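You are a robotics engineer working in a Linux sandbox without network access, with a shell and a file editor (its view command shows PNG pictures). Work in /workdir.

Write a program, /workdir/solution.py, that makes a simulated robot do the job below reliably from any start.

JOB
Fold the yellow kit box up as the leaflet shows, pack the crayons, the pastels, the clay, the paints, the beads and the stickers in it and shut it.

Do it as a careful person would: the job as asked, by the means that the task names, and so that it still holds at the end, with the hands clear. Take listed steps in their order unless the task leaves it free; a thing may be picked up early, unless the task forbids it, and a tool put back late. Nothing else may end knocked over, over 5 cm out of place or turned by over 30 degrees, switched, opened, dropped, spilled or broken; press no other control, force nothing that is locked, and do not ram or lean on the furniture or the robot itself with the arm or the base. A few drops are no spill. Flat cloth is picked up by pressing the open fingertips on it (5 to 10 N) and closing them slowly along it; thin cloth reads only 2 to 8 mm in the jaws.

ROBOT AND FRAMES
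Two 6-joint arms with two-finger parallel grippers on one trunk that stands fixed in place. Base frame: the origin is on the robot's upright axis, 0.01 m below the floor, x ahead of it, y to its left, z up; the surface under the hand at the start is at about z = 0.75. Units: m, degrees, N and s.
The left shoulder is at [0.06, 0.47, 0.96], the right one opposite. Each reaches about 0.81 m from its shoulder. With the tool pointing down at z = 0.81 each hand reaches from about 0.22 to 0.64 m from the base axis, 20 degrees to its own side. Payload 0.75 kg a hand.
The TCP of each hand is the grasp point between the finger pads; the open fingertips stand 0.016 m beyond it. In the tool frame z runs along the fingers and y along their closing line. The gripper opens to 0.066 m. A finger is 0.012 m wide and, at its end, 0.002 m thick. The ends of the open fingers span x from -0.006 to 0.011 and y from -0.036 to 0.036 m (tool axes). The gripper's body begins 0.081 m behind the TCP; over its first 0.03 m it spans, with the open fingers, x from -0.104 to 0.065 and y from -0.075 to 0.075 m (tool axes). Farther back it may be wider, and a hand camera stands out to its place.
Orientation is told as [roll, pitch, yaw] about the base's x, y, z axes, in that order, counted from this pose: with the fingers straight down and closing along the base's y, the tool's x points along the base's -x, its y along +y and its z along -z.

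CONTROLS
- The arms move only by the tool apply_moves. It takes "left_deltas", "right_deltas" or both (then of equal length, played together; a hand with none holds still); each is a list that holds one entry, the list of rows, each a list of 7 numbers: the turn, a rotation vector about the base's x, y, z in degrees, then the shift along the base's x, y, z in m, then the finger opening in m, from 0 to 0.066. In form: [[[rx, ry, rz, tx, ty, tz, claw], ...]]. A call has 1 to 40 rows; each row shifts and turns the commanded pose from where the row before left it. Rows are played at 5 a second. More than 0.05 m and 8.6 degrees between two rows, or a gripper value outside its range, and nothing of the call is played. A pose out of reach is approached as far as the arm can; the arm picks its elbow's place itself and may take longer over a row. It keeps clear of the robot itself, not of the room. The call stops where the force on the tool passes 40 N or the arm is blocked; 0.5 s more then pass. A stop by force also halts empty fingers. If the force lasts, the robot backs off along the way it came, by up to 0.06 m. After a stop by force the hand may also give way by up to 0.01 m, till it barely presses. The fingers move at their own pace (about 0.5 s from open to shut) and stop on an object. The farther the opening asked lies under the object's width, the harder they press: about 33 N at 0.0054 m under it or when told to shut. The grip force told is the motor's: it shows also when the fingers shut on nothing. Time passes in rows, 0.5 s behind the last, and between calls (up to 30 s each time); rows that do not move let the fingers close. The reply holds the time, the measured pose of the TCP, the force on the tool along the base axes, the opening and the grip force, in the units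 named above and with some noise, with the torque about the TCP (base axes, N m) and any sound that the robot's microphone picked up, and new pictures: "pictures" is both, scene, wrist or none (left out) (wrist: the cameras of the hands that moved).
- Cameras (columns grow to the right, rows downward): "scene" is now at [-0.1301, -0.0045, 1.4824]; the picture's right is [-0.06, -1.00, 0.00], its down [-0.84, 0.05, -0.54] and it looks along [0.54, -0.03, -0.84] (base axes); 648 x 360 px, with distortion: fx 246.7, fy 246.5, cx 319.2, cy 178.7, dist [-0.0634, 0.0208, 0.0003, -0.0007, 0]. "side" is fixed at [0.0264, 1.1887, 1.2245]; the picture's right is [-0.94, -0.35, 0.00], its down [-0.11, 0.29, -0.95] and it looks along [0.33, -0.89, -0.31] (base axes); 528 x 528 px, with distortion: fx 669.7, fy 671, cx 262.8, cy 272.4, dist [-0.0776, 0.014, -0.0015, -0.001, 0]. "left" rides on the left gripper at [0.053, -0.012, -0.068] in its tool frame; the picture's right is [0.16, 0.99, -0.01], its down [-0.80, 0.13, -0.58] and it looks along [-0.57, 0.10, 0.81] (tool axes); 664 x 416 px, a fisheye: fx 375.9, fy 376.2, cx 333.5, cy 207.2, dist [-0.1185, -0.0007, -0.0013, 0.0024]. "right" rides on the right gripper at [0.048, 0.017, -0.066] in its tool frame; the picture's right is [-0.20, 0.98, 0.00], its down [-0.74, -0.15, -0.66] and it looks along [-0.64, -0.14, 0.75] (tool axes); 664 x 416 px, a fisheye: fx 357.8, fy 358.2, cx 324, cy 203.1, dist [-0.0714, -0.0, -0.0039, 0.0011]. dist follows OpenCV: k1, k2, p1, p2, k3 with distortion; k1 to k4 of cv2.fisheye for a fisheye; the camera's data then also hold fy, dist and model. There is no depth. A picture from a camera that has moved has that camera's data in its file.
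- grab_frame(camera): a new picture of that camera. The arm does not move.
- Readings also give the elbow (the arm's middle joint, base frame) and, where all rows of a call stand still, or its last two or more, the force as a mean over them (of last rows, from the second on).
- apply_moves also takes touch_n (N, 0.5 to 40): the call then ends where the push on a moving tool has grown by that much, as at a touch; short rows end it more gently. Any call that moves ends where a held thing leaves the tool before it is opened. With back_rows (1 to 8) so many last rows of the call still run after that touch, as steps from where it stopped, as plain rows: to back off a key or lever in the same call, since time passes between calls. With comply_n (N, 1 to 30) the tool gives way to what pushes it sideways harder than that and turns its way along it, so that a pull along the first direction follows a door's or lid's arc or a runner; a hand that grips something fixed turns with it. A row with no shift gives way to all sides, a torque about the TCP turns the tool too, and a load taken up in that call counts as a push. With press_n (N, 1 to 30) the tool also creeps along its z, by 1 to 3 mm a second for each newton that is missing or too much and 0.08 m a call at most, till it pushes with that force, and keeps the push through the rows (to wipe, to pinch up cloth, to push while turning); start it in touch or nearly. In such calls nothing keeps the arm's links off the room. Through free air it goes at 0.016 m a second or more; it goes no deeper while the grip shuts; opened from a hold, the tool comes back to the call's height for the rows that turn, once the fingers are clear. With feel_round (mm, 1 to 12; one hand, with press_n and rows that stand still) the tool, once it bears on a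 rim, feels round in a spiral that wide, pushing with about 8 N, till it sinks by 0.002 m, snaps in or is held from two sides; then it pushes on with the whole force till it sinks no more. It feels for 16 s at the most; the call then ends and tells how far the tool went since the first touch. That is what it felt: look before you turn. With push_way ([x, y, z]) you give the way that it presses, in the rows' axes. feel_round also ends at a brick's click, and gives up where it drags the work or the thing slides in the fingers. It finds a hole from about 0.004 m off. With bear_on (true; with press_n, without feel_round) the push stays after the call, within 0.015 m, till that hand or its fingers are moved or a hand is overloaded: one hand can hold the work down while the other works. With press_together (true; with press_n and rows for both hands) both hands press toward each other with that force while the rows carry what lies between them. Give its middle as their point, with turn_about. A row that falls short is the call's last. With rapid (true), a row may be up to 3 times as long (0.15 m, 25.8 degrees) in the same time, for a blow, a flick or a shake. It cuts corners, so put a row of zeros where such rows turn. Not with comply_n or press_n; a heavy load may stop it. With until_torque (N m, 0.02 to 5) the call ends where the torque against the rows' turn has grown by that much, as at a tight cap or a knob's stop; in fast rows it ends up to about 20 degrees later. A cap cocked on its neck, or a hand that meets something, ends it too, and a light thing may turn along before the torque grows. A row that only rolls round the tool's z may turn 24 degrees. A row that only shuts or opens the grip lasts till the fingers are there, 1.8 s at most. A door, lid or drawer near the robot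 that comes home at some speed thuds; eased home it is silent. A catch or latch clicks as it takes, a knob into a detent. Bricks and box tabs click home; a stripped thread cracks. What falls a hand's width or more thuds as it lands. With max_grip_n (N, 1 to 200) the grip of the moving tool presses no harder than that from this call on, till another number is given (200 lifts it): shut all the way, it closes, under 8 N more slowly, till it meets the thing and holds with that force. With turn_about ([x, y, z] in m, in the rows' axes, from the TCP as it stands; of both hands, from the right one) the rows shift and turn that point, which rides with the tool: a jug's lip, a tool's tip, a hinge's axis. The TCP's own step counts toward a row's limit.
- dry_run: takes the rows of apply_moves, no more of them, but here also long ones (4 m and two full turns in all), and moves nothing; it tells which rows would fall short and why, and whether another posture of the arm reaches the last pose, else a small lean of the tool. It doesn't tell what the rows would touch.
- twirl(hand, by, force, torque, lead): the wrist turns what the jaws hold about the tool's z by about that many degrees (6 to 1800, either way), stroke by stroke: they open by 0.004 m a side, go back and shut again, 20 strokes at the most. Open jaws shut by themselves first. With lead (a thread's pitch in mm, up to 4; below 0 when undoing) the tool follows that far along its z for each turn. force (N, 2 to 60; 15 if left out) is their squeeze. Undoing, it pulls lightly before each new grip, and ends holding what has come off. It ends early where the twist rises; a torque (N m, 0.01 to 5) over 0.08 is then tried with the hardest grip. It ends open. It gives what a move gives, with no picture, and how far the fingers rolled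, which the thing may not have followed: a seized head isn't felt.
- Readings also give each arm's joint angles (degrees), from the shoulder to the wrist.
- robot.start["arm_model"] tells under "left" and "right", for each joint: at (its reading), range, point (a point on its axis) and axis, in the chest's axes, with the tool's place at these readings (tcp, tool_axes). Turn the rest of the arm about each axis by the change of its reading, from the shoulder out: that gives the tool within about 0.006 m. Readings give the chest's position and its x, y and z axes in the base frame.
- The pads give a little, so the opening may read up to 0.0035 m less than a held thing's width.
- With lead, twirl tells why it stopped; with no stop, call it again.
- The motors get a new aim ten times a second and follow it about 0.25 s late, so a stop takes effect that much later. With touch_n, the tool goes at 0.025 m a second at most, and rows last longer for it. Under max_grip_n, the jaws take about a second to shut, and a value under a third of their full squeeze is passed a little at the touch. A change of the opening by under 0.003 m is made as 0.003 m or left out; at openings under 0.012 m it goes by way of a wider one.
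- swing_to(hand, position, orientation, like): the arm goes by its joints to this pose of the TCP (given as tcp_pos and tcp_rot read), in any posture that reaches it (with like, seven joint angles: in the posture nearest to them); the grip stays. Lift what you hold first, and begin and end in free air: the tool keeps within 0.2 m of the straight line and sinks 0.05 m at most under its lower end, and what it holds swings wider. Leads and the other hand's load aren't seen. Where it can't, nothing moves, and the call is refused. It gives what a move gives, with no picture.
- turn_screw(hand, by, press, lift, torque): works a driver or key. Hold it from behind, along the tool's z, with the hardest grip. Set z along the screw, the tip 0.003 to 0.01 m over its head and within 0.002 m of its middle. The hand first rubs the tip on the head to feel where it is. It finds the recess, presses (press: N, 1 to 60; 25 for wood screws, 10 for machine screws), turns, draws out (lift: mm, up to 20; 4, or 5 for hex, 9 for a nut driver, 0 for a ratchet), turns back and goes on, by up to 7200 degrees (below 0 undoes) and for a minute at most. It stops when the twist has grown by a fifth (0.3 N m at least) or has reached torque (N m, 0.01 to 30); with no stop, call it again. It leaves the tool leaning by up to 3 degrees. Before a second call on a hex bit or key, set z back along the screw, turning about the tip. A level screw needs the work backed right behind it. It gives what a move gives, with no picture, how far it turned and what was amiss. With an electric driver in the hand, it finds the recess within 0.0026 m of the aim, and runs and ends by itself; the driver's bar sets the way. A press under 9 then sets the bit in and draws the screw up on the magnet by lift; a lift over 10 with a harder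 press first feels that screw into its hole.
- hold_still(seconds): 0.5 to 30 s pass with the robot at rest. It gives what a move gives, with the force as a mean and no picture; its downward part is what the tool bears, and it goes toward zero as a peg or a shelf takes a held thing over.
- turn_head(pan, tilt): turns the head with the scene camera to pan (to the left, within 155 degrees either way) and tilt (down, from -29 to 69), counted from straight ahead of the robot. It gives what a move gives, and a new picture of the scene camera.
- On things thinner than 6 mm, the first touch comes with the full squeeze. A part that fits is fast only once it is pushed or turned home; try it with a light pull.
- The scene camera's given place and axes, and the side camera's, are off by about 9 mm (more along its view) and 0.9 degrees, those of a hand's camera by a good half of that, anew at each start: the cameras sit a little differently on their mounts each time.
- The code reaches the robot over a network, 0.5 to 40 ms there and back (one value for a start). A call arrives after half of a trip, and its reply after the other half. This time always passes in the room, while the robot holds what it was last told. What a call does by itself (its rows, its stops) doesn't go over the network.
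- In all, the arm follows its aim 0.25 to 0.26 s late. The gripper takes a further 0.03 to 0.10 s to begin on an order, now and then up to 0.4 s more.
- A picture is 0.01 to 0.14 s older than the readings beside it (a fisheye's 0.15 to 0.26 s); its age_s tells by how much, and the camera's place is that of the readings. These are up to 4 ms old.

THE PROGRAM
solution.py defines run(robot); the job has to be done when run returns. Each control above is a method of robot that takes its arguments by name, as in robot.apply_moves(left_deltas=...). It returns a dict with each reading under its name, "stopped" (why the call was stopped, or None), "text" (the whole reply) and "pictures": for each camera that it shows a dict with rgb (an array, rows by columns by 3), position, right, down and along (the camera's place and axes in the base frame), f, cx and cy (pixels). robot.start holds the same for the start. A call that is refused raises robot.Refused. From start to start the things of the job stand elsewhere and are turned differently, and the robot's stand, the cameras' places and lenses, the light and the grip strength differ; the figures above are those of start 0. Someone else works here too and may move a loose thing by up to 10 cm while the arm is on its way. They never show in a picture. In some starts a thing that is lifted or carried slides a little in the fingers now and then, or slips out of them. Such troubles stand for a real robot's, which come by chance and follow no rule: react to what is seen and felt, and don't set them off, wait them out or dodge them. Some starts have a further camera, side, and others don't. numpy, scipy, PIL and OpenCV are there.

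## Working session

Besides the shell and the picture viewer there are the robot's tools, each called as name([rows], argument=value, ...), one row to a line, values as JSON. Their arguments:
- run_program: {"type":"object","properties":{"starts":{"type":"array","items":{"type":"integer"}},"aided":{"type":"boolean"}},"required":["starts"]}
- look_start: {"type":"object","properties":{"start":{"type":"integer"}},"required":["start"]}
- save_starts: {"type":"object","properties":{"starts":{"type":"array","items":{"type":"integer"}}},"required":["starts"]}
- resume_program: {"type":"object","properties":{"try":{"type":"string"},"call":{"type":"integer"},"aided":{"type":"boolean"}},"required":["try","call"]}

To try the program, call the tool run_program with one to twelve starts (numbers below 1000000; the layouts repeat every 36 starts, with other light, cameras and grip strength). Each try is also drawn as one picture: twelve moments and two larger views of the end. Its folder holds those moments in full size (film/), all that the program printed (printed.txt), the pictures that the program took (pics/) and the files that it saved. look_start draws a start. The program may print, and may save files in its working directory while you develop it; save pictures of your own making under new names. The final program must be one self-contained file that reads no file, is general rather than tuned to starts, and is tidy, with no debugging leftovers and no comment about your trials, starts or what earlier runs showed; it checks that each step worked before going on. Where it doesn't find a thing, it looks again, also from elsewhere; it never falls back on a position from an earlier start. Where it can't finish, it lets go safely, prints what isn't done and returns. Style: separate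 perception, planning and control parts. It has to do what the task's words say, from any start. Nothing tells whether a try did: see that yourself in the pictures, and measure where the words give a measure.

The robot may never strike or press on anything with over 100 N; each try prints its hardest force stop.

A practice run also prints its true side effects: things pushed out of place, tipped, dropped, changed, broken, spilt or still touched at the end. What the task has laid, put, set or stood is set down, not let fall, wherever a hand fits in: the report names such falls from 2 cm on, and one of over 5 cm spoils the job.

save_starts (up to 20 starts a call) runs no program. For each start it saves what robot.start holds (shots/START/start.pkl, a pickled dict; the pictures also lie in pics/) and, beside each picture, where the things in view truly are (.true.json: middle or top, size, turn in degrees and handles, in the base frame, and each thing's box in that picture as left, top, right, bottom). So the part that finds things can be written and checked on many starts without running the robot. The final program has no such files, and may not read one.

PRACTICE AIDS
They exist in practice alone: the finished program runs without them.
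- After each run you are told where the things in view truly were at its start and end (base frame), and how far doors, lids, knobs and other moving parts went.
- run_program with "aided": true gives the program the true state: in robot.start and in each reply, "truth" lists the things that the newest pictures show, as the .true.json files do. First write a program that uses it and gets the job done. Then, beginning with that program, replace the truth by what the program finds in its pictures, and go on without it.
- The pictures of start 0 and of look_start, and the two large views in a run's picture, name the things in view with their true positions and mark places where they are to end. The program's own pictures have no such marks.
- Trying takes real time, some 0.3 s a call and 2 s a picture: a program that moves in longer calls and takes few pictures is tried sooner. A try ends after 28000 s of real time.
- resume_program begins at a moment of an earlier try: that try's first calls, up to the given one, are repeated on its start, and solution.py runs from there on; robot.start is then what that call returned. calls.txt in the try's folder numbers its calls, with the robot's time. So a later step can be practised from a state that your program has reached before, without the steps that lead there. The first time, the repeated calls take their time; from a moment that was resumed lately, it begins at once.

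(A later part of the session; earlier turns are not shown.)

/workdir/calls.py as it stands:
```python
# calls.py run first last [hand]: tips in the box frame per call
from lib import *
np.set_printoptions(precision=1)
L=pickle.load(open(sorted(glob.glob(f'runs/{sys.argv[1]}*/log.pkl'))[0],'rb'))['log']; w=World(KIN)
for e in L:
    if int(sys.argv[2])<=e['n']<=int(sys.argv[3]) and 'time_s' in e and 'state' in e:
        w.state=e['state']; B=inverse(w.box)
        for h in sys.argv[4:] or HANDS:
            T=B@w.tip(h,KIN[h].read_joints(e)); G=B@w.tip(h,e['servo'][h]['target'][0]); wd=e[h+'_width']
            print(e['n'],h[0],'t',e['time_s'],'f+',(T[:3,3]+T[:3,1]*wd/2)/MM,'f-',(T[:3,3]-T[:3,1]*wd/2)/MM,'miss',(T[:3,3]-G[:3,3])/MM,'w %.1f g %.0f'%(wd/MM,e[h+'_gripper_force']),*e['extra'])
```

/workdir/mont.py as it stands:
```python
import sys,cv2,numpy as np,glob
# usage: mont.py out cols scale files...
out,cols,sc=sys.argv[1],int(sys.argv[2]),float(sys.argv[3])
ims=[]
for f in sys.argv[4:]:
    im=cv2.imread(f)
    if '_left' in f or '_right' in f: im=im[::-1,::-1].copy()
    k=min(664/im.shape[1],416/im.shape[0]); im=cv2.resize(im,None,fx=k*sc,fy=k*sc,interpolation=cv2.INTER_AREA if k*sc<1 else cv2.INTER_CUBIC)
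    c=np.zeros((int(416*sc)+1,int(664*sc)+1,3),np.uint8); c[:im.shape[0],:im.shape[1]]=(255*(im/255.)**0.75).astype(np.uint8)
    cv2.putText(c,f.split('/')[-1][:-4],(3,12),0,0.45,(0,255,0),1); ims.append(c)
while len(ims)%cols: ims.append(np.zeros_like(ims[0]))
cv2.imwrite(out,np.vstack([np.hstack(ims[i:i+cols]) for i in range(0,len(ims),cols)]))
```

View /workdir/runs/054_start9/film.png

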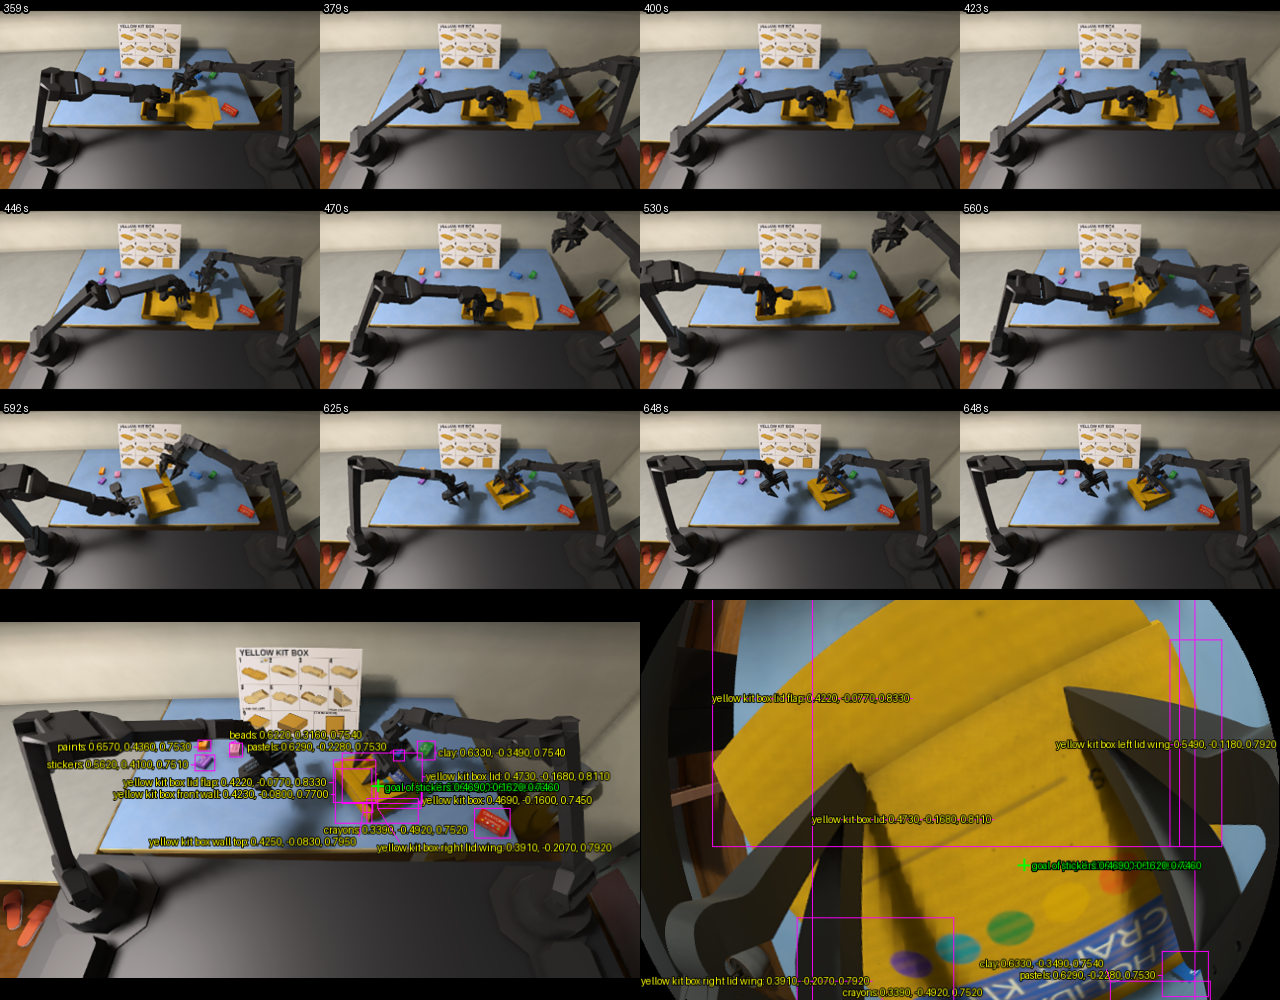

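```bash
cd /workdir && cat last.sh; ls runs/054_start9/pics | tail -40; sed -n 92,125p runs/054_start9/calls.txt | cut -c1-200; cat src/55_strokes.py
```

```text
# last.sh [cols scale]: say.txt + montage of the newest run
d=$(ls -d runs/* | tail -1); echo $d; cat $d/say.txt; python3 mont.py v/m.png ${1:-3} ${2:-0.7} $(ls $d/pics/*.png | grep -v /000_ | tail -${3:-12})
251_right.json
251_right.png
274_right.json
274_right.png
286_left.json
286_left.png
287_right.json
287_right.png
309_right.json
309_right.png
317_left.json
317_left.png
318_right.json
318_right.png
332_left.json
332_left.png
333_right.json
333_right.png
343_right.json
343_right.png
348_left.json
348_left.png
355_right.json
355_right.png
357_left.json
357_left.png
359_left.json
359_left.png
361_left.json
361_left.png
363_left.json
363_left.png
365_left.json
365_left.png
370_left.json
370_left.png
372_left.json
372_left.png
373_scene.json
373_scene.png
92 189.4 s grab_frame
93 193.6 s apply_moves
94 195.5 s apply_moves
95 196.4 s apply_moves
96 197.4 s apply_moves
97 198.3 s apply_moves
98 203.2 s apply_moves
99 203.2 s grab_frame
100 209.7 s hold_still
101 211.5 s apply_moves
102 212.4 s apply_moves
103 213.7 s apply_moves
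104 213.7 s grab_frame
105 213.7 s grab_frame
106 220.9 s apply_moves
107 222.2 s apply_moves
108 223.2 s apply_moves
109 224.1 s apply_moves
110 225.0 s apply_moves
111 225.9 s apply_moves
112 226.9 s apply_moves
113 227.8 s apply_moves
114 230.5 s apply_moves
115 231.6 s apply_moves
116 233.6 s apply_moves
117 236.3 s apply_moves
118 238.8 s apply_moves
119 246.6 s apply_moves
120 253.1 s hold_still
121 255.4 s apply_moves
122 256.1 s apply_moves
123 257.4 s apply_moves
124 257.4 s grab_frame
125 257.5 s grab_frame
# ======================================================================================
# Planning: the strokes. Angles that are chosen among are in degrees.
# ======================================================================================
CREASE_TORQUE = (0, 14, 28, 70), (0.1, 1.2, 1.3, 0.75)  # degrees of bend, N m for each metre of crease
HOLD_FORCE = -19 * Z
EAR_FORCE, FLAP_FORCE = 0.7, 4.0
HOVER, LANDING = 0.075, 0.003
FLIPS = (1, -1)


def tool_axes(pointing, closing):
    along = unit(pointing)
    across = unit(closing - along * (along @ closing))
    return np.stack([cross(across, along), across, along], 1)


def leaning(world, hand, point, lean, bearing, spin=0):
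    """Tool axes in the box's frame, leaning toward the hand's shoulder or `bearing` degrees off that way."""
    home = transform(inverse(world.box), world.kinematics[hand].shoulder) - point
    toward = rotation(Z * bearing * DEG) @ unit(home * [1, 1, 0])
    axes = tool_axes(-Z * np.cos(lean * DEG) - toward * np.sin(lean * DEG), cross(toward, Z))
    return axes @ rotation(Z * spin * DEG)


def tip_lift(axes):
    """How far the middle of a leaning fingertip is above its lowest corner."""
    return 0.0049 * abs(axes[2, 0])


def waypoint(world, point, axes, width, pace=MEDIUM, force=np.zeros(3), lever=0.0, angles=None, heading=None):
    """A waypoint from a pose and a force in the box's frame; the force acts `lever` along the closing line."""
    box = world.box
    tip, force = box @ pose(point, axes), box[:3, :3] @ force
    return Waypoint(tip, width, pace, np.r_[force, cross(lever * tip[:3, 1], force)], angles, heading)


def viewing(world, hand, target, distance, lean, bearing, spin):
    """The hand's camera looks past the fingers at a point."""
    axes = leaning(world, hand, target, lean, bearing, spin)
    eye = pose(axes=axes) @ inverse(TIP) @ world.mounts[hand]
    return {"approach": [waypoint(world, target - transform(eye, distance * unit((0, -0.15, 1))), axes, OPEN, FAST)]}


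def holding(world, hand, x, y, lean, bearing, spin):
    """Both fingertips press the flat card onto the table."""
    axes = leaning(world, hand, (x, y, 0), lean, bearing, spin)
    pressing = waypoint(world, (x, y, CARD + tip_lift(axes)), axes, OPEN, SLOW, HOLD_FORCE)
    return {"approach": [raised(pressing, HOVER), raised(pressing, 0.008)],
            "land": [pressing._replace(load=0.4 * pressing.load)],
            "hold": [pressing],
            "leave": [raised(pressing, 0), raised(pressing, HOVER)]}


class Crease:
    """Places the open hand across a level crease. Points are (outward, up) from the crease."""

    def __init__(self, world, name, along, lean, flip):
        panel = PANELS[name]
        self.world, self.axis, self.outward, self.flip = world, panel.axis, cross(Z, panel.axis), flip
        self.origin = panel.pivot + along * np.abs(panel.axis)
        self.upright = tool_axes(-Z * np.cos(lean * DEG) - np.abs(panel.axis) * np.sin(lean * DEG), flip * self.outward)

    def vector(self, pair):
        return pair[0] * self.outward + pair[1] * Z

    def edge(self, name):
        """How far outward a flat panel ends."""
        outline = PANELS[name].outline - self.origin
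        corners = np.c_[outline @ self.axis, outline @ self.outward]
        return max(a[1] + (b[1] - a[1]) * a[0] / (a[0] - b[0])
                   for a, b in zip(corners, np.roll(corners, -1, 0)) if a[0] * b[0] <= 0 and a[0] != b[0])

    def place(self, finger, point, tilt, width=OPEN, bearer=0, **more):
        """The tip of the outer (+1) or inner (-1) finger at a point, the hand tilted outward."""
        axes = rotation(-self.axis * tilt * DEG) @ self.upright
        middle = self.origin + self.vector(point) - finger * self.flip * axes[:, 1] * width / 2
        return waypoint(self.world, middle + tip_lift(axes) * Z, axes, width, lever=bearer * self.flip * width / 2, **more)

    def push(self, edge, direction, tilt, force=0.0, squeeze=0.0, gap=0.0, overlap=0.011, **more):
        """The outer finger behind a panel that ends at `edge` and runs at the angle `direction`.

        `force` acts across the panel and `squeeze` along it.
        """
        face, normal = max(direction, (84.5 - tilt) * DEG), polar(direction + np.pi / 2)
        point = edge - CARD / 2 * normal - overlap * polar(face) - gap * polar(face + np.pi / 2)
        point[1] = max(point[1], -MM)
        return self.place(1, point, tilt, bearer=1, force=self.vector(force * normal - squeeze * polar(direction)), **more)

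    def prying(self, length, tilt, jog, lift):
        """The outer finger slides along the table to a cut edge and jogs it up, to get farther under it each time."""
        def at(gap, height, down, push, **more):
            return self.place(1, (length + gap, height - MM), tilt, bearer=1, pace=SLOW, force=self.vector((-push, -down)), **more)

        heading = self.world.box[:3, :3] @ self.vector((-0.4, 1))
        return {"approach": [raised(at(0.007, 0, 0, 0), height) for height in (HOVER, 0.008)],
                "land": [at(0.007, 0, 5, 0)],
                "wedge": [at(0.007, 0.001, 0, 0), at(0.0035, 0.001, 0, 0), at(0.0035, 0, 0, 0), at(0.0035, 0, 4, 0), at(0.002, 0, 4, 3)]
                + [at(0, 0, down, 6, heading=heading) for down in np.linspace(4, 1, 9)],
                "jog": [at(0, jog, -0.5, 6, heading=heading)],
                "back": [at(0, jog, 0, 1.5), at(0.007, jog, 0, 0), at(0.007, jog, 0, 0), at(0.007, 0.001, 0, 0)],
                "retreat": [at(0.009, lift, 0, 0), at(0.009, lift, 0, 0), at(0.009, 0.002, 0, 0)]}


def crease_length(name):
    return np.ptp(PANELS[name].outline @ PANELS[name].axis)


def steps(start, end, size):
    return np.linspace(start, end, max(2, int(np.ceil(abs(end - start) / size)) + 1))


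def flap_folding(world, hand, name, bend, press, along, lean, flip, last_tilt, first_tilt=11):
    """Pries a flap off the table if it is flat, and folds it over to the angle `bend`."""
    crease = Crease(world, name, along, lean, flip)
    length, start = crease.edge(name), max(world.angles[name], 0)

    def at(angle, loaded=False, press=0.0, gap=0.0):
        turned = (angle - start) / DEG
        force = loaded * np.interp(turned, *CREASE_TORQUE) * crease_length(name) / length
        squeeze = loaded * np.interp(angle / DEG, (28, 68), (6, 0))
        overlap = min(length * np.sin(start) + np.interp(turned, (30, 70), (0.0015, 0.011)), 0.011)
        return crease.push(length * polar(angle), angle, np.interp(angle / DEG, (40, 120), (first_tilt, last_tilt)),
                           force + press, squeeze, gap, overlap, pace=SLOW if turned < 40 else MEDIUM, angles={name: angle})

    if start < 15 * DEG:
        stroke = crease.prying(length, first_tilt, 3.5 * MM, 0.024)
    else:
        stroke = {"approach": [raised(at(start, gap=0.008), 0.05), at(start, gap=0.008)]}
    rest = 0.55 * bend
    stroke["lift"] = [at(start + angle * DEG, True) for angle in (0, 7, 14, 21, 28, 35)]
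    stroke["fold"] = [at(angle, True) for angle in steps(start + 44 * DEG, bend, 11 * DEG)] + [at(bend, True, press)]
    stroke["unload"] = [at(angle) for angle in steps(bend, rest, 20 * DEG)] + [at(rest, gap=0.006)]
    stroke["leave"] = [raised(stroke["unload"][-1], 0.04)]
    return stroke


def shifted(start, shift):
    return start._replace(tip=pose(shift) @ start.tip)


def raised(start, height):
    return shifted(start, height * Z)._replace(pace=FAST, load=NO_LOAD)


def ear_folding(world, hand, name, bend, lean, bearing, flip):
    """One finger sweeps an ear inward to the angle `bend`; it pushes low so as not to tip the side wall."""
    panel, width = PANELS[name], 0.04
    aim = np.sign(panel.pivot) * (0.108, EAR_CREASE + 0.046, 0)
    pointing = leaning(world, hand, panel.pivot, lean, bearing)[:, 2]
    tipping = []

    def at(angle, push=0.0, gap=0.0):
        frame, facing = (panel_frames({**world.angles, name: each})[name] for each in (angle, np.clip(angle, 0, 80 * DEG)))
        axes = tool_axes(pointing, -flip * facing[:3, 2])
        finger = aim + (FINGER_EDGES * [1, flip, 1]) @ axes.T @ frame[:3, :3]
        finger = finger[within(panel.outline, finger)]
        contact = finger[np.argmax(finger[:, 2])]
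        tipping.append(np.cos(angle) * (contact[2] - finger[:4, 2].max()))
        point = transform(frame, aim - (contact[2] + gap) * Z) - flip * axes[:, 1] * width / 2
        return waypoint(world, point, axes, width, force=push * frame[:3, 2], angles={name: angle})

    start, rest = world.angles[name], 0.55 * bend
    stroke = {"approach": [raised(at(start, gap=0.016), 0.06), at(start, gap=0.012)],
              "fold": [at(angle, EAR_FORCE) for angle in steps(start, bend, 15 * DEG)],
              "unload": [at(angle) for angle in steps(bend, rest, 20 * DEG)] + [at(rest, gap=0.008)],
              "leave": [raised(at(rest, gap=0.008), 0.06)]}
    return stroke if max(tipping) < 3 * MM else None


def dragging(world, hand, motion, name, along, lean, flip):
    """Takes a standing side wall between the fingers and slides the box by `motion`."""
    angle = world.angles[name]
    around = Crease(world, name, along, lean, flip).place(0, 0.03 * polar(angle), 90 - angle / DEG, 0.045)
    shares = (blend(world.box, motion @ world.box, share) @ inverse(world.box) for share in np.linspace(0, 1, 6))
    way = [around._replace(tip=pose(MM * Z) @ share @ around.tip, width=0) for share in shares]
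    return {"approach": [raised(around, 0.05), around], "grip": way[:1], "drag": way[1:],
            "release": [way[-1]._replace(width=0.03)], "leave": [raised(way[-1]._replace(width=0.03), 0.05)]}


def front_chain(wall, curl):
    """With the front wall at one angle and the two creases above it sharing another: angles, edge, direction."""
    angles = {"front wall": wall, "wall top": curl / 2, "inner wall": curl / 2}
    edge = WALL * polar(wall) + 0.007 * polar(wall + curl / 2) + 0.0465 * polar(wall + curl)
    return angles, edge, wall + curl


def front_raising(world, hand, along, lean, flip, last_tilt, first_tilt=12):
    """Pries up the end of the front flaps, stands the front wall up and curls the inner wall over."""
    crease = Crease(world, "front wall", along, lean, flip)

    def at(wall, curl, force=0.0, gap=0.0):
        angles, edge, direction = front_chain(wall * DEG, curl * DEG)
        squeeze = np.interp(wall + curl, (18, 50), (4.5, 0)) if force else 0
        return crease.push(edge, direction, np.interp(wall + curl, (50, 180), (first_tilt, last_tilt)), force, squeeze, gap,
                           np.interp(wall + curl, (30, 70), (0.003, 0.012)), pace=SLOW if force else MEDIUM, angles=angles)

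    stroke = crease.prying(crease.edge("inner wall"), first_tilt, 0.01, 0.036)
    stroke["lift"] = [at(*state) for state in ((0, 0, 0.2), (3, 3, 0.5), (7, 7, 1.1), (12, 11, 2), (18, 13, 2.3))]
    stroke["fold"] = [at(*state) for state in ((22, 25, 2), (27, 38, 2), (35, 48, 2), (47, 52, 2), (60, 54, 2), (70, 57, 2.5),
                                               (76, 65, 3), (77, 78, 3), (78, 92, 3), (80, 106, 3), (82, 118, 3), (83, 130, 3))]
    stroke["unload"] = [at(*state) for state in ((80, 115), (72, 100), (58, 88), (42, 72))] + [at(42, 72, gap=0.008)]
    stroke["leave"] = [raised(stroke["unload"][-1], 0.03)]
    return stroke


def front_locking(world, hand, lean, flip, tilt):
    """The inner finger rolls the inner wall down over the ears; the fingers then squeeze its tabs home."""
    crease = Crease(world, "front wall", 0, lean, flip)

    def at(wall, curl, width, force=0.0, gap=0.0):
        angles, edge, direction = front_chain(wall * DEG, curl * DEG)
        normal = polar(direction + np.pi / 2)
        point = edge - 0.014 * polar(direction) - (CARD / 2 + gap) * normal
        return crease.place(-1, point, np.interp(wall + curl, (150, 240), (tilt, 0)), width,
                            force=crease.vector(force * normal), pace=SLOW, angles=angles)

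    wall, curl = world.angles["front wall"] / DEG, (world.angles["wall top"] + world.angles["inner wall"]) / DEG
    path = [(wall + share * (90 - wall), curl + share * (max(curl, 100) - curl)) for share in np.linspace(0, 1, 5)]
    def astride(outward, up, width, down=0):
        return crease.place(0, (outward, up), 0, width, force=-down * Z, angles=front_chain(np.pi / 2, np.pi)[0])

    return {"approach": [raised(at(wall, curl, OPEN, gap=0.012), 0.02), at(wall, curl, OPEN, gap=0.012)],
            "fold": [at(*state, OPEN, 1.0) for state in path] + [at(90, angle, OPEN, 3) for angle in (115, 130, 145)],
            "close": [at(90, 150, 0.034, 2), astride(-0.0065, 0.018, 0.02)._replace(pace=SLOW)],
            "squeeze": [astride(-0.0035, 0.018, 0)],
            "drag": [astride(-0.0035, 0.015, 0, 7), astride(-0.0035, 0.013, 0, 14)],
            "home": [astride(-0.0035, 0.011, 0, 20)],
            "reopen": [astride(-0.0035, 0.012, 0), astride(-0.0035, 0.012, 0.02), astride(-0.0035, 0.018, 0.02)],
            "leave": [astride(-0.0035, 0.018, 0.04), raised(astride(-0.0035, 0.018, 0.04), 0.06)]}


def wall_holding(world, hand, along, lean, flip):
    """Grips the locked front wall from aside and bears down on it; gets away from under the raised lid."""
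    crease, lid_up = Crease(world, "front wall", along, lean, flip), {"back wall": np.pi / 2, "lid": 22 * DEG, "lid flap": 80 * DEG}
    around, above, away = (crease.place(0, point, tilt, 0.036, angles=lid_up)
                           for point, tilt in (((-0.0035, 0.03), 0), ((-0.0035, 0.064), 16), ((0.08, 0.08), 16)))
    gripping = around._replace(width=0)
    return {"approach": [raised(above, 0.02), around], "grip": [gripping],
            "hold": [gripping._replace(load=np.r_[-10 * Z, 0, 0, 0])],
            "leave": [gripping, around, above, away]}


def lid_lifting(world, hand, name, along, pitch, flip):
    """Takes a wing and swings lid and back wall up together, far enough for a finger to get behind them."""
    wing, start = world.angles[name], world.angles["back wall"]
    flat = Crease(world, name, along, pitch, flip).place(0, 0.024 * polar(wing), 90 - wing / DEG, 0.036)

    def at(angle, width, force=0.0):
        frame = world.box @ panel_frames({**world.angles, "back wall": angle})["lid"]
        return Waypoint(frame @ inverse(world.box) @ flat.tip, width, MEDIUM, np.r_[force * frame[:3, 2], 0, 0, 0], {"back wall": angle})

    bend = 55 * DEG
    rest = 0.56 * bend
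    return {"approach": [raised(at(start, 0.036), 0.05), at(start, 0.036)], "grip": [at(start, 0)],
            "fold": [at(angle, 0, 1.3) for angle in steps(start, bend, 10 * DEG)[1:]],
            "unload": [at(angle, 0) for angle in steps(bend, rest, 10 * DEG)],
            "leave": [at(rest, 0.036)] * 3 + [raised(at(rest, 0.036), 0.06)]}


def lid_chain(wall, turn):
    """With the back wall and the lid at these angles to the table: the creases' angles and the lid's far edge."""
    return {"back wall": wall * DEG, "lid": (turn - wall) * DEG}, WALL * polar(wall * DEG) + LID * polar(turn * DEG)


def lid_swinging(world, hand, along, lean, flip, tilt):
    """One finger gets behind the raised lid and swings it up with the back wall. Then both fingertips
    straddle the ridge between lid and flap and press it straight down, so that the box needs no holding."""
    crease = Crease(world, "back wall", along, lean, flip)
    first_wall = max(world.angles["back wall"] / DEG, 12)
    start = first_wall + world.angles["lid"] / DEG

    def at(turn, force=0.0, gap=0.0, short=0.0):
        angles, ridge = lid_chain(min(first_wall + max((turn - start) / 2, turn - start - 10), 89), turn)
        return crease.push(ridge, turn * DEG, np.interp(turn, (60, 95, 132, 155), (50, tilt, tilt, 42)),
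                           force, np.interp(turn, (98, 112, 125, 155), (0, 3.5, 2, 0.5)), gap,
                           np.interp(turn, (70, 95, 132, 155), (0.035, 0.022, 0.024, 0.085)) - short,
                           width=np.interp(turn, (85, 103, 140, 155), (OPEN, 0.026, 0.026, 0.012)), angles=angles)

    outside = at(start, gap=0.02, short=0.055)
    return {"approach": [raised(outside, 0.02), outside, at(start, gap=0.02)],
            "fold": [at(turn, 1.3) for turn in steps(start, 114, 9)],
            "lower": [at(turn, 1.3) for turn in steps(123, 155, 9)],
            "leave": [raised(at(155), 0.03)]}


def flap_tucking(world, hand, lean, flip):
    """The outer finger lowers the lid while the inner one holds the flap back till it is behind the front wall.

    The flap then springs against that wall, which keeps the box shut.
    """
    crease = Crease(world, "back wall", 0, lean, flip)

    def at(turn, flap, reach, push=0.0, press=0.6, width=None, tilt=None):
        angles, ridge = lid_chain(89, turn)
        on_lid = ridge - 0.022 * polar(turn * DEG) + CARD / 2 * polar((turn - 90) * DEG)
        span = on_lid - ridge - reach * polar((turn + flap) * DEG)
        return crease.place(1, on_lid, tilt or -np.arctan2(*span[::-1]) / DEG, width or np.linalg.norm(span), pace=SLOW,
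                            force=crease.vector((push, -press)), angles={**angles, "lid flap": flap * DEG})

    first, wide = at(155, 55, 0.034), dict(width=OPEN, tilt=-22)
    return {"approach": [raised(first, 0.04), raised(first, 0.012)], "meet": [at(158, 60, 0.032)],
            "hold": [at(158, 104, 0.028, FLAP_FORCE), at(164, 104, 0.028, FLAP_FORCE), at(170, 100, 0.022, FLAP_FORCE)],
            "unload": [at(170, 95, 0, **wide)],
            "press": [at(180, 90, 0, press=2, **wide), at(180, 90, 0, press=5, **wide)],
            "leave": [at(180, 90, 0, press=0, **wide), raised(at(180, 90, 0, **wide), 0.07)]}


def backing(world, hand, lean, spin):
    """Both fingertips stand behind the back wall and take the push on the flap."""
    axes = tool_axes(-Z * np.cos(lean * DEG) - Y * np.sin(lean * DEG), spin * X)

    def at(gap, push=0.0):
        return waypoint(world, (0, HALF_DEPTH + 0.005 + gap, 0.03), axes, OPEN, SLOW, -push * Y, angles=lid_chain(89, 158)[0])

    return {"approach": [raised(at(0.025), 0.04), at(0.022)], "meet": [at(0)], "hold": [at(0, FLAP_FORCE)] * 3,
            "unload": [at(0.004)], "leave": [at(0.02), raised(at(0.02), 0.06)]}
```

```bash
cd /workdir && ls runs/054_start9/film; d=runs/054_start9/pics; python3 mont.py v/m.png 3 0.7 $d/332_left.png $d/333_right.png $d/343_right.png $d/348_left.png runs/054_start9/film/*08*.png runs/054_start9/film/*09*.png; python3 calls.py 054_start9 283 298 | cut -c1-220
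```

```text
00_359s.png
01_379s.png
02_400s.png
03_423s.png
04_446s.png
05_470s.png
06_530s.png
07_560s.png
08_592s.png
09_625s.png
10_648s.png
11_648s.png
284 l t 573.2 f+ [  38.4 -105.9   80.8] f- [ 38.2 -70.8  90.8] miss [-1.7 -0.4 -2.1] w 36.5 g 0
284 r t 573.2 f+ [ 20.6 291.4 120.8] f- [ 20.8 333.7  70.4] miss [ 0.7 -3.6 -0.1] w 65.7 g 0
285 l t 575.2 f+ [  40.2 -107.4   32.3] f- [ 39.9 -70.9  32.3] miss [ 0.  -1.2 -1.7] w 36.5 g 0
285 r t 575.2 f+ [ 20.8 291.8 100.5] f- [ 20.9 333.9  50. ] miss [ 0.8 -3.4 -0.5] w 65.7 g 0
286 l t 576.1 f+ [  40.2 -107.4   32.3] f- [ 39.9 -70.9  32.3] miss [ 0.  -1.2 -1.7] w 36.5 g 0
286 r t 576.1 f+ [ 19.9 293.3  99. ] f- [ 20.2 335.7  48.8] miss [ 0.  -1.7 -1.8] w 65.7 g 0
287 l t 577.0 f+ [  40.2 -107.4   32.3] f- [ 39.9 -70.9  32.3] miss [ 0.  -1.2 -1.7] w 36.5 g 0
287 r t 577.0 f+ [ 20.  295.   99.1] f- [ 20.3 337.4  48.9] miss [ 0.2  0.  -1.7] w 65.7 g 0
288 l t 577.9 f+ [  40.2 -107.4   32.3] f- [ 39.9 -70.9  32.3] miss [ 0.  -1.2 -1.7] w 36.5 g 0
288 r t 577.9 f+ [ 20.2 294.9  99.3] f- [ 20.7 337.3  49.1] miss [ 0.5 -0.1 -1.5] w 65.7 g 0
289 l t 578.8 f+ [  40.2 -107.4   32.3] f- [ 39.9 -70.9  32.3] miss [ 0.  -1.2 -1.7] w 36.5 g 0
289 r t 578.8 f+ [ 19.6 295.2 100.5] f- [ 20.  337.6  50.3] miss [-0.2  0.2 -0.3] w 65.7 g 0
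290 l t 580.4 f+ [ 40.1 -93.1  32.3] f- [ 40.1 -84.7  32.3] miss [ 0.1 -0.9 -1.7] w 8.4 g 33
290 r t 580.4 f+ [ 19.6 295.2 100.5] f- [ 20.  337.6  50.3] miss [-0.2  0.2 -0.3] w 65.7 g 0
291 l t 581.3 f+ [ 40.5 -92.2  31.9] f- [ 40.5 -83.8  32. ] miss [ 0.5  0.  -2. ] w 8.4 g 33
291 r t 581.3 f+ [ 19.6 295.2 100.5] f- [ 20.  337.6  50.3] miss [-0.2  0.2 -0.3] w 65.7 g 0
292 l t 589.2 f+ [ 40.1 -91.9  31.8] f- [ 40.1 -83.5  31.8] miss [ 0.1  0.3 -2.1] w 8.4 g 33
292 r t 589.2 f+ [ 17.8  -5.9 226.4] f- [ 17.8  45.8 193.7] miss [-2.2 -1.1 11.9] w 61.2 g 34
294 l t 592.4 f+ [  40.4 -186.4   76.8] f- [  40.3 -151.4   87.1] miss [ 0.4  2.6 -1.9] w 36.5 g 0
294 r t 592.4 f+ [ 18.1  -8.7 225.9] f- [ 18.1  43.4 193. ] miss [-1.9 -3.7 11.3] w 61.6 g 33
295 l t 595.3 f+ [  40.4 -186.7   76.7] f- [  40.3 -151.7   87. ] miss [ 0.4  2.3 -2. ] w 36.5 g 0
295 r t 595.3 f+ [18.1  0.6 97.6] f- [18.1  9.4 89.7] miss [-1.9 -2.4 -1.7] w 11.8 g 0
296 l t 598.2 f+ [ -0.4 -94.7 147. ] f- [ -0.6 -45.  156. ] miss [-0.5  0.5 -2.2] w 50.5 g 0
296 r t 598.2 f+ [18.2  0.6 96.9] f- [18.2  9.4 89. ] miss [-1.8 -2.4 -2.4] w 11.8 g 0
298 l t 599.2 f+ [ -1.  -93.6 121.2] f- [ -0.9 -43.9 130.3] miss [-1.   1.6  0.1] w 50.5 g 0
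298 r t 599.2 f+ [18.2  0.6 96.9] f- [18.2  9.4 89. ] miss [-1.8 -2.4 -2.4] w 11.8 g 0
```

View /workdir/v/m.png

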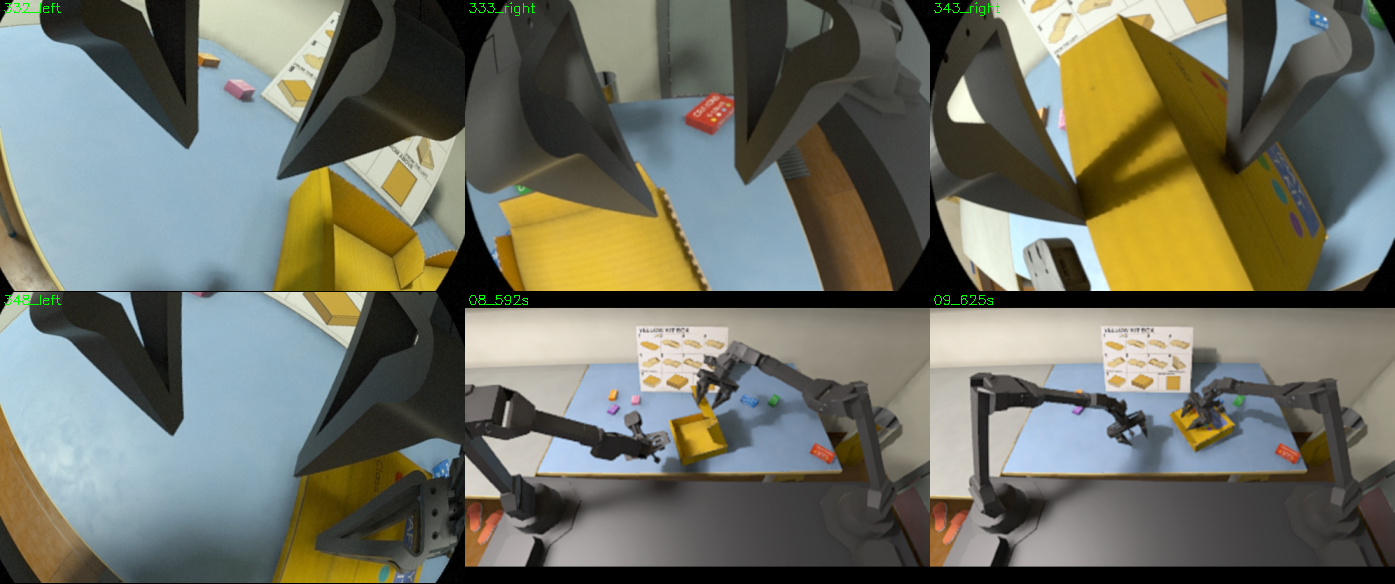

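```bash
cd /workdir; cat src/30_box.py; cat src/57_steps.py
```

```text
# ======================================================================================
# Model of the box: origin under the middle of its floor, x to its right side, y to its back
# ======================================================================================
CARD = 0.003
HALF_WIDTH, HALF_DEPTH, WALL, LID = 0.0965, 0.0915, 0.05, 0.1746
EAR_CREASE = 0.0883
Panel = namedtuple("Panel", "parent pivot axis outline creases")


def make_panels():
    """The blank's panels as they lie flat. `creases` numbers the outline's edges that are not cut."""
    def symmetric(half):
        return half + [(-x, y) for x, y in half[::-1]]

    panels = {
        "floor": Panel(None, (0, 0), X, symmetric([(0.0965, -0.0915), (0.0965, 0.0915)]), (0, 1, 2, 3)),
        "front wall": Panel("floor", (0, -0.0915), -X, symmetric([(0.097, -0.1415), (0.097, -0.0915)]), (1, 3)),
        "wall top": Panel("front wall", (0, -0.1415), -X, symmetric([(0.094, -0.1485), (0.094, -0.1415)]), (1, 3)),
        "inner wall": Panel("wall top", (0, -0.1485), -X, symmetric(
            [(0.036, -0.195), (0.038, -0.1975), (0.068, -0.1975), (0.07, -0.195), (0.0905, -0.195),
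             (0.0935, -0.1485)]), (5,)),
        "back wall": Panel("floor", (0, 0.0915), X, symmetric([(0.097, 0.0915), (0.097, 0.1417)]), (1, 3)),
        "lid": Panel("back wall", (0, 0.1417), X, symmetric([(0.094, 0.1417), (0.094, 0.3148)]), (0, 1, 2, 3)),
        "lid flap": Panel("lid", (0, 0.3148), X, symmetric([(0.09, 0.3148), (0.0785, 0.357)]), (3,)),
    }
    sided = {
        "side": Panel("floor", (0.0965, 0), -Y, [(0.0965, -0.0883), (0.1465, -0.0883), (0.1465, 0.0883),
                                                 (0.0965, 0.0883)], (0, 2, 3)),
        "front ear": Panel("side", (0.122, -0.0883), -X, [(0.1, -0.0883), (0.1, -0.1465), (0.135, -0.1465),
                                                          (0.1447, -0.127), (0.1447, -0.0883)], (4,)),
        "back ear": Panel("side", (0.122, 0.0883), X, [(0.145, 0.0883), (0.145, 0.125), (0.135, 0.1445),
                                                       (0.1, 0.1445), (0.1, 0.0883)], (4,)),
        "lid wing": Panel("lid", (0.092, 0.228), -Y, [(0.094, 0.147), (0.108, 0.153), (0.122, 0.168),
                                                      (0.1365, 0.193), (0.1367, 0.291), (0.094, 0.3088)], (5,)),
    }
    for side, sign in (("right", 1), ("left", -1)):
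        for name, panel in sided.items():
            panels[f"{side} {name}"] = Panel(
                f"{side} side" if panel.parent == "side" else panel.parent, (sign * panel.pivot[0], panel.pivot[1]),
                panel.axis * [1, sign, 1], [(sign * x, y) for x, y in panel.outline], panel.creases)
    return {name: panel._replace(pivot=np.array([*panel.pivot, CARD / 2]),
                                 outline=np.array([[x, y, CARD / 2] for x, y in panel.outline]))
            for name, panel in panels.items()}


PANELS = make_panels()
NAMES = list(PANELS)
HINGES = NAMES[1:]
FLAT_SOLIDS = {name: Solid(pose((panel.outline.min(0) + panel.outline.max(0)) / 2), np.ptp(panel.outline, axis=0) + CARD * Z)
               for name, panel in PANELS.items()}


def panel_frames(angles):
    """For each panel, the pose that carries it from the flat blank to its folded place."""
    frames = {"floor": np.eye(4)}
    for name in HINGES:
        panel = PANELS[name]
        frames[name] = frames[panel.parent] @ turn_about(panel.pivot, panel.axis, angles.get(name, 0.0))
    return frames


def sample_edges(step=0.004):
    """Points along the cut edges: place, outward direction and the panel's number."""
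    points, outwards, owners = [], [], []
    for number, panel in enumerate(PANELS.values()):
        for edge, (start, end) in enumerate(zip(panel.outline, np.roll(panel.outline, -1, 0))):
            length = np.linalg.norm(end - start)
            if edge in panel.creases or length < 0.008:
                continue
            outward = cross(unit(end - start), Z)
            outward *= np.sign(outward @ (start - panel.outline.mean(0)))
            for along in np.linspace(0.003, length - 0.003, max(1, int(length / step))):
                points.append(start + unit(end - start) * along)
                outwards.append(outward)
                owners.append(number)
    return np.array(points), np.array(outwards), np.array(owners)


EDGE_POINTS, EDGE_OUTWARDS, EDGE_OWNERS = sample_edges()


# ======================================================================================
# Planning: the steps, and where the box has to stand for them
# ======================================================================================
LEANS = (-40, -30, -20, -10, 0, 10, 20, 30, 40)
HOLD_SPOTS = {"floor": (-0.06, -0.02, 0.02, 0.06), "lid": (0.17, 0.2, 0.26), "front": (-0.04, -0.01), "back": (0.06, 0.17)}
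Step = namedtuple("Step", "hands make choices touched spot")
EASY = 3.0  # a cost at which moving the box is not worth while


def family(name):
    """A panel, its parent and all that hangs on it."""
    members = [name]
    for child in HINGES:
        if PANELS[child].parent in members:
            members.append(child)
    return members + [PANELS[name].parent]


def side_step(name):
    choices = dict(along=(-0.07, -0.04, -0.01, 0.01, 0.04, 0.07), lean=LEANS, flip=FLIPS, last_tilt=(0, 20))
    return Step(HANDS, partial(flap_folding, name=name, bend=148 * DEG, press=7), choices, family(name), "floor")


def ear_step(name, bend):
    hand, spot = ("left", "back") if "front" in name else ("right", "front")
    choices = dict(lean=(0, 10, 20, 30), bearing=(-75, -50, -25, 0, 25, 50, 75), flip=FLIPS)
    touched = family(name) + ["floor", "front wall", "wall top", "inner wall", "back wall", "lid"]
    return Step([hand], partial(ear_folding, name=name, bend=bend), choices, touched, spot)


def lid_part_step(name, bend):
    along = (-0.05, -0.025, 0, 0.025, 0.05) if name == "lid flap" else (-0.025, 0, 0.025, 0.05)
    choices = dict(along=along, lean=LEANS, flip=FLIPS, last_tilt=(-20, 0, 20))
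    return Step(["right"], partial(flap_folding, name=name, bend=bend, press=3), choices, family("lid"), "lid")


def front_step():
    choices = dict(along=(-0.025, 0, 0.025), lean=LEANS, flip=FLIPS, last_tilt=(0, 20))
    return Step(["left"], front_raising, choices, family("front wall"), "floor")


def lock_step():
    choices = dict(lean=LEANS, flip=FLIPS, tilt=(-10, 0, 10))
    return Step(["left"], front_locking, choices, family("front wall") + ["left front ear", "right front ear"], "floor")


def lift_step():
    choices = dict(name=("left lid wing", "right lid wing"), along=(0, 0.025), pitch=(5, 15, 25, 35), flip=FLIPS)
    return Step(["right"], lid_lifting, choices, ["lid", *choices["name"]], "wall")


def lid_step():
    choices = dict(along=(-0.02, 0, 0.02), lean=LEANS, flip=FLIPS, tilt=(22, 32))
    return Step(["right"], lid_swinging, choices, NAMES, "wall")


def tuck_step():
    return Step(["left"], flap_tucking, dict(lean=LEANS, flip=FLIPS), NAMES, "behind")


def holds(world, hand, spot):
    if spot == "behind":
        return Options(world, hand, backing, dict(lean=(30, 40, 50), spin=FLIPS), NAMES)
    if spot == "wall":
        return Options(world, hand, wall_holding, dict(along=(0.03, 0.04, 0.05), lean=(30, 38, 46), flip=FLIPS),
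                       family("front wall") + ["right front ear"])
    flat = [name for name, frame in panel_frames(world.angles).items() if frame[2, 2] > 0.99]
    choices = dict(x=(-0.04, 0.0, 0.04), y=HOLD_SPOTS[spot], lean=(15, 28, 38), bearing=(-50, -25, 0, 25, 50), spin=(0, 180))
    return Options(world, hand, holding, choices, flat)


def pairings(world, steps):
    """The options of the working and of the holding hand for each of some steps of one kind."""
    holders = {hand: holds(world, other(hand), steps[0].spot) for hand in steps[0].hands}
    return [(Options(world, hand, step.make, step.choices, step.touched), holders[hand]) for step in steps for hand in step.hands]


def placements(world):
    """Motions that slide the box to another place on the table without touching the leaflet or the robot, and their costs."""
    room, box = Room(world), world.box
    names, frames, halves = (each[len(PANELS):] for each in (room.names, room.frames({}), room.halves))
    packs = np.array([name in PACKS for name in names])
    rim = transform(inverse(box), world.edge_points()[::4])
    for dx, dy, turn in itertools.product(np.linspace(-0.125, 0.125, 11), np.linspace(-0.16, 0.16, 9), np.linspace(-40, 40, 9)):
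        goal = pose(box[:3, 3] + (dx, dy, 0), rotation(Z * turn * DEG) @ box[:3, :3])
        if goal[0, 0] < -0.7 and within(world.table_outline, transform(goal, PANELS["floor"].outline), -0.01).all():
            sweep = np.array([transform(blend(box, goal, share), rim) for share in np.linspace(0, 1, 7)])
            gaps = solid_gaps(np.pad(sweep, ((0, 0), (0, 0), (0, 1))), frames, halves).min(2)
            if np.all(gaps[:, ~packs] > np.minimum(gaps[0, ~packs] - MM, 0.012)):
                travel = np.linalg.norm(sweep[-1] - sweep[0], axis=1).max()
                yield travel * (4 + 25 * np.mean(gaps[1:, packs] < 0.005, 0).sum()), goal @ inverse(box)


def plan_drag(world, motion):
    standing = [name for name in ("left side", "right side") if world.angles[name] > 65 * DEG]
    choices = dict(name=standing, along=(-0.05, 0, 0.05), lean=(-35, -18, 0, 18, 35), flip=FLIPS)
    plans = [plan for hand in HANDS for plan in Options(world, hand, partial(dragging, motion=motion), choices, NAMES + list(PACKS)).plans()]
    return min(plans, key=lambda plan: plan.cost, default=None)


def better_placement(world, rough_cost, full_cost, least):
    """The drag to a place of the box at which a step costs less than `least`, the drag included, or None."""
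    best, tried = None, 0
    for bound, cost, motion in sorted(((cost + rough_cost(motion), cost, motion) for cost, motion in placements(world)),
                                      key=lambda entry: entry[0]):
        tried += 1
        if bound + 0.02 * tried >= least:
            break
        cost += full_cost(motion)
        drag = cost < least and plan_drag(world, motion)
        if drag and cost + 0.3 * drag.cost < least:
            best, least = drag, cost + 0.3 * drag.cost
    return best


def reach_cost(pairs, motion):
    return min(sum(options.reach(motion)[1].min(initial=np.inf) for options in pair) for pair in pairs)
```

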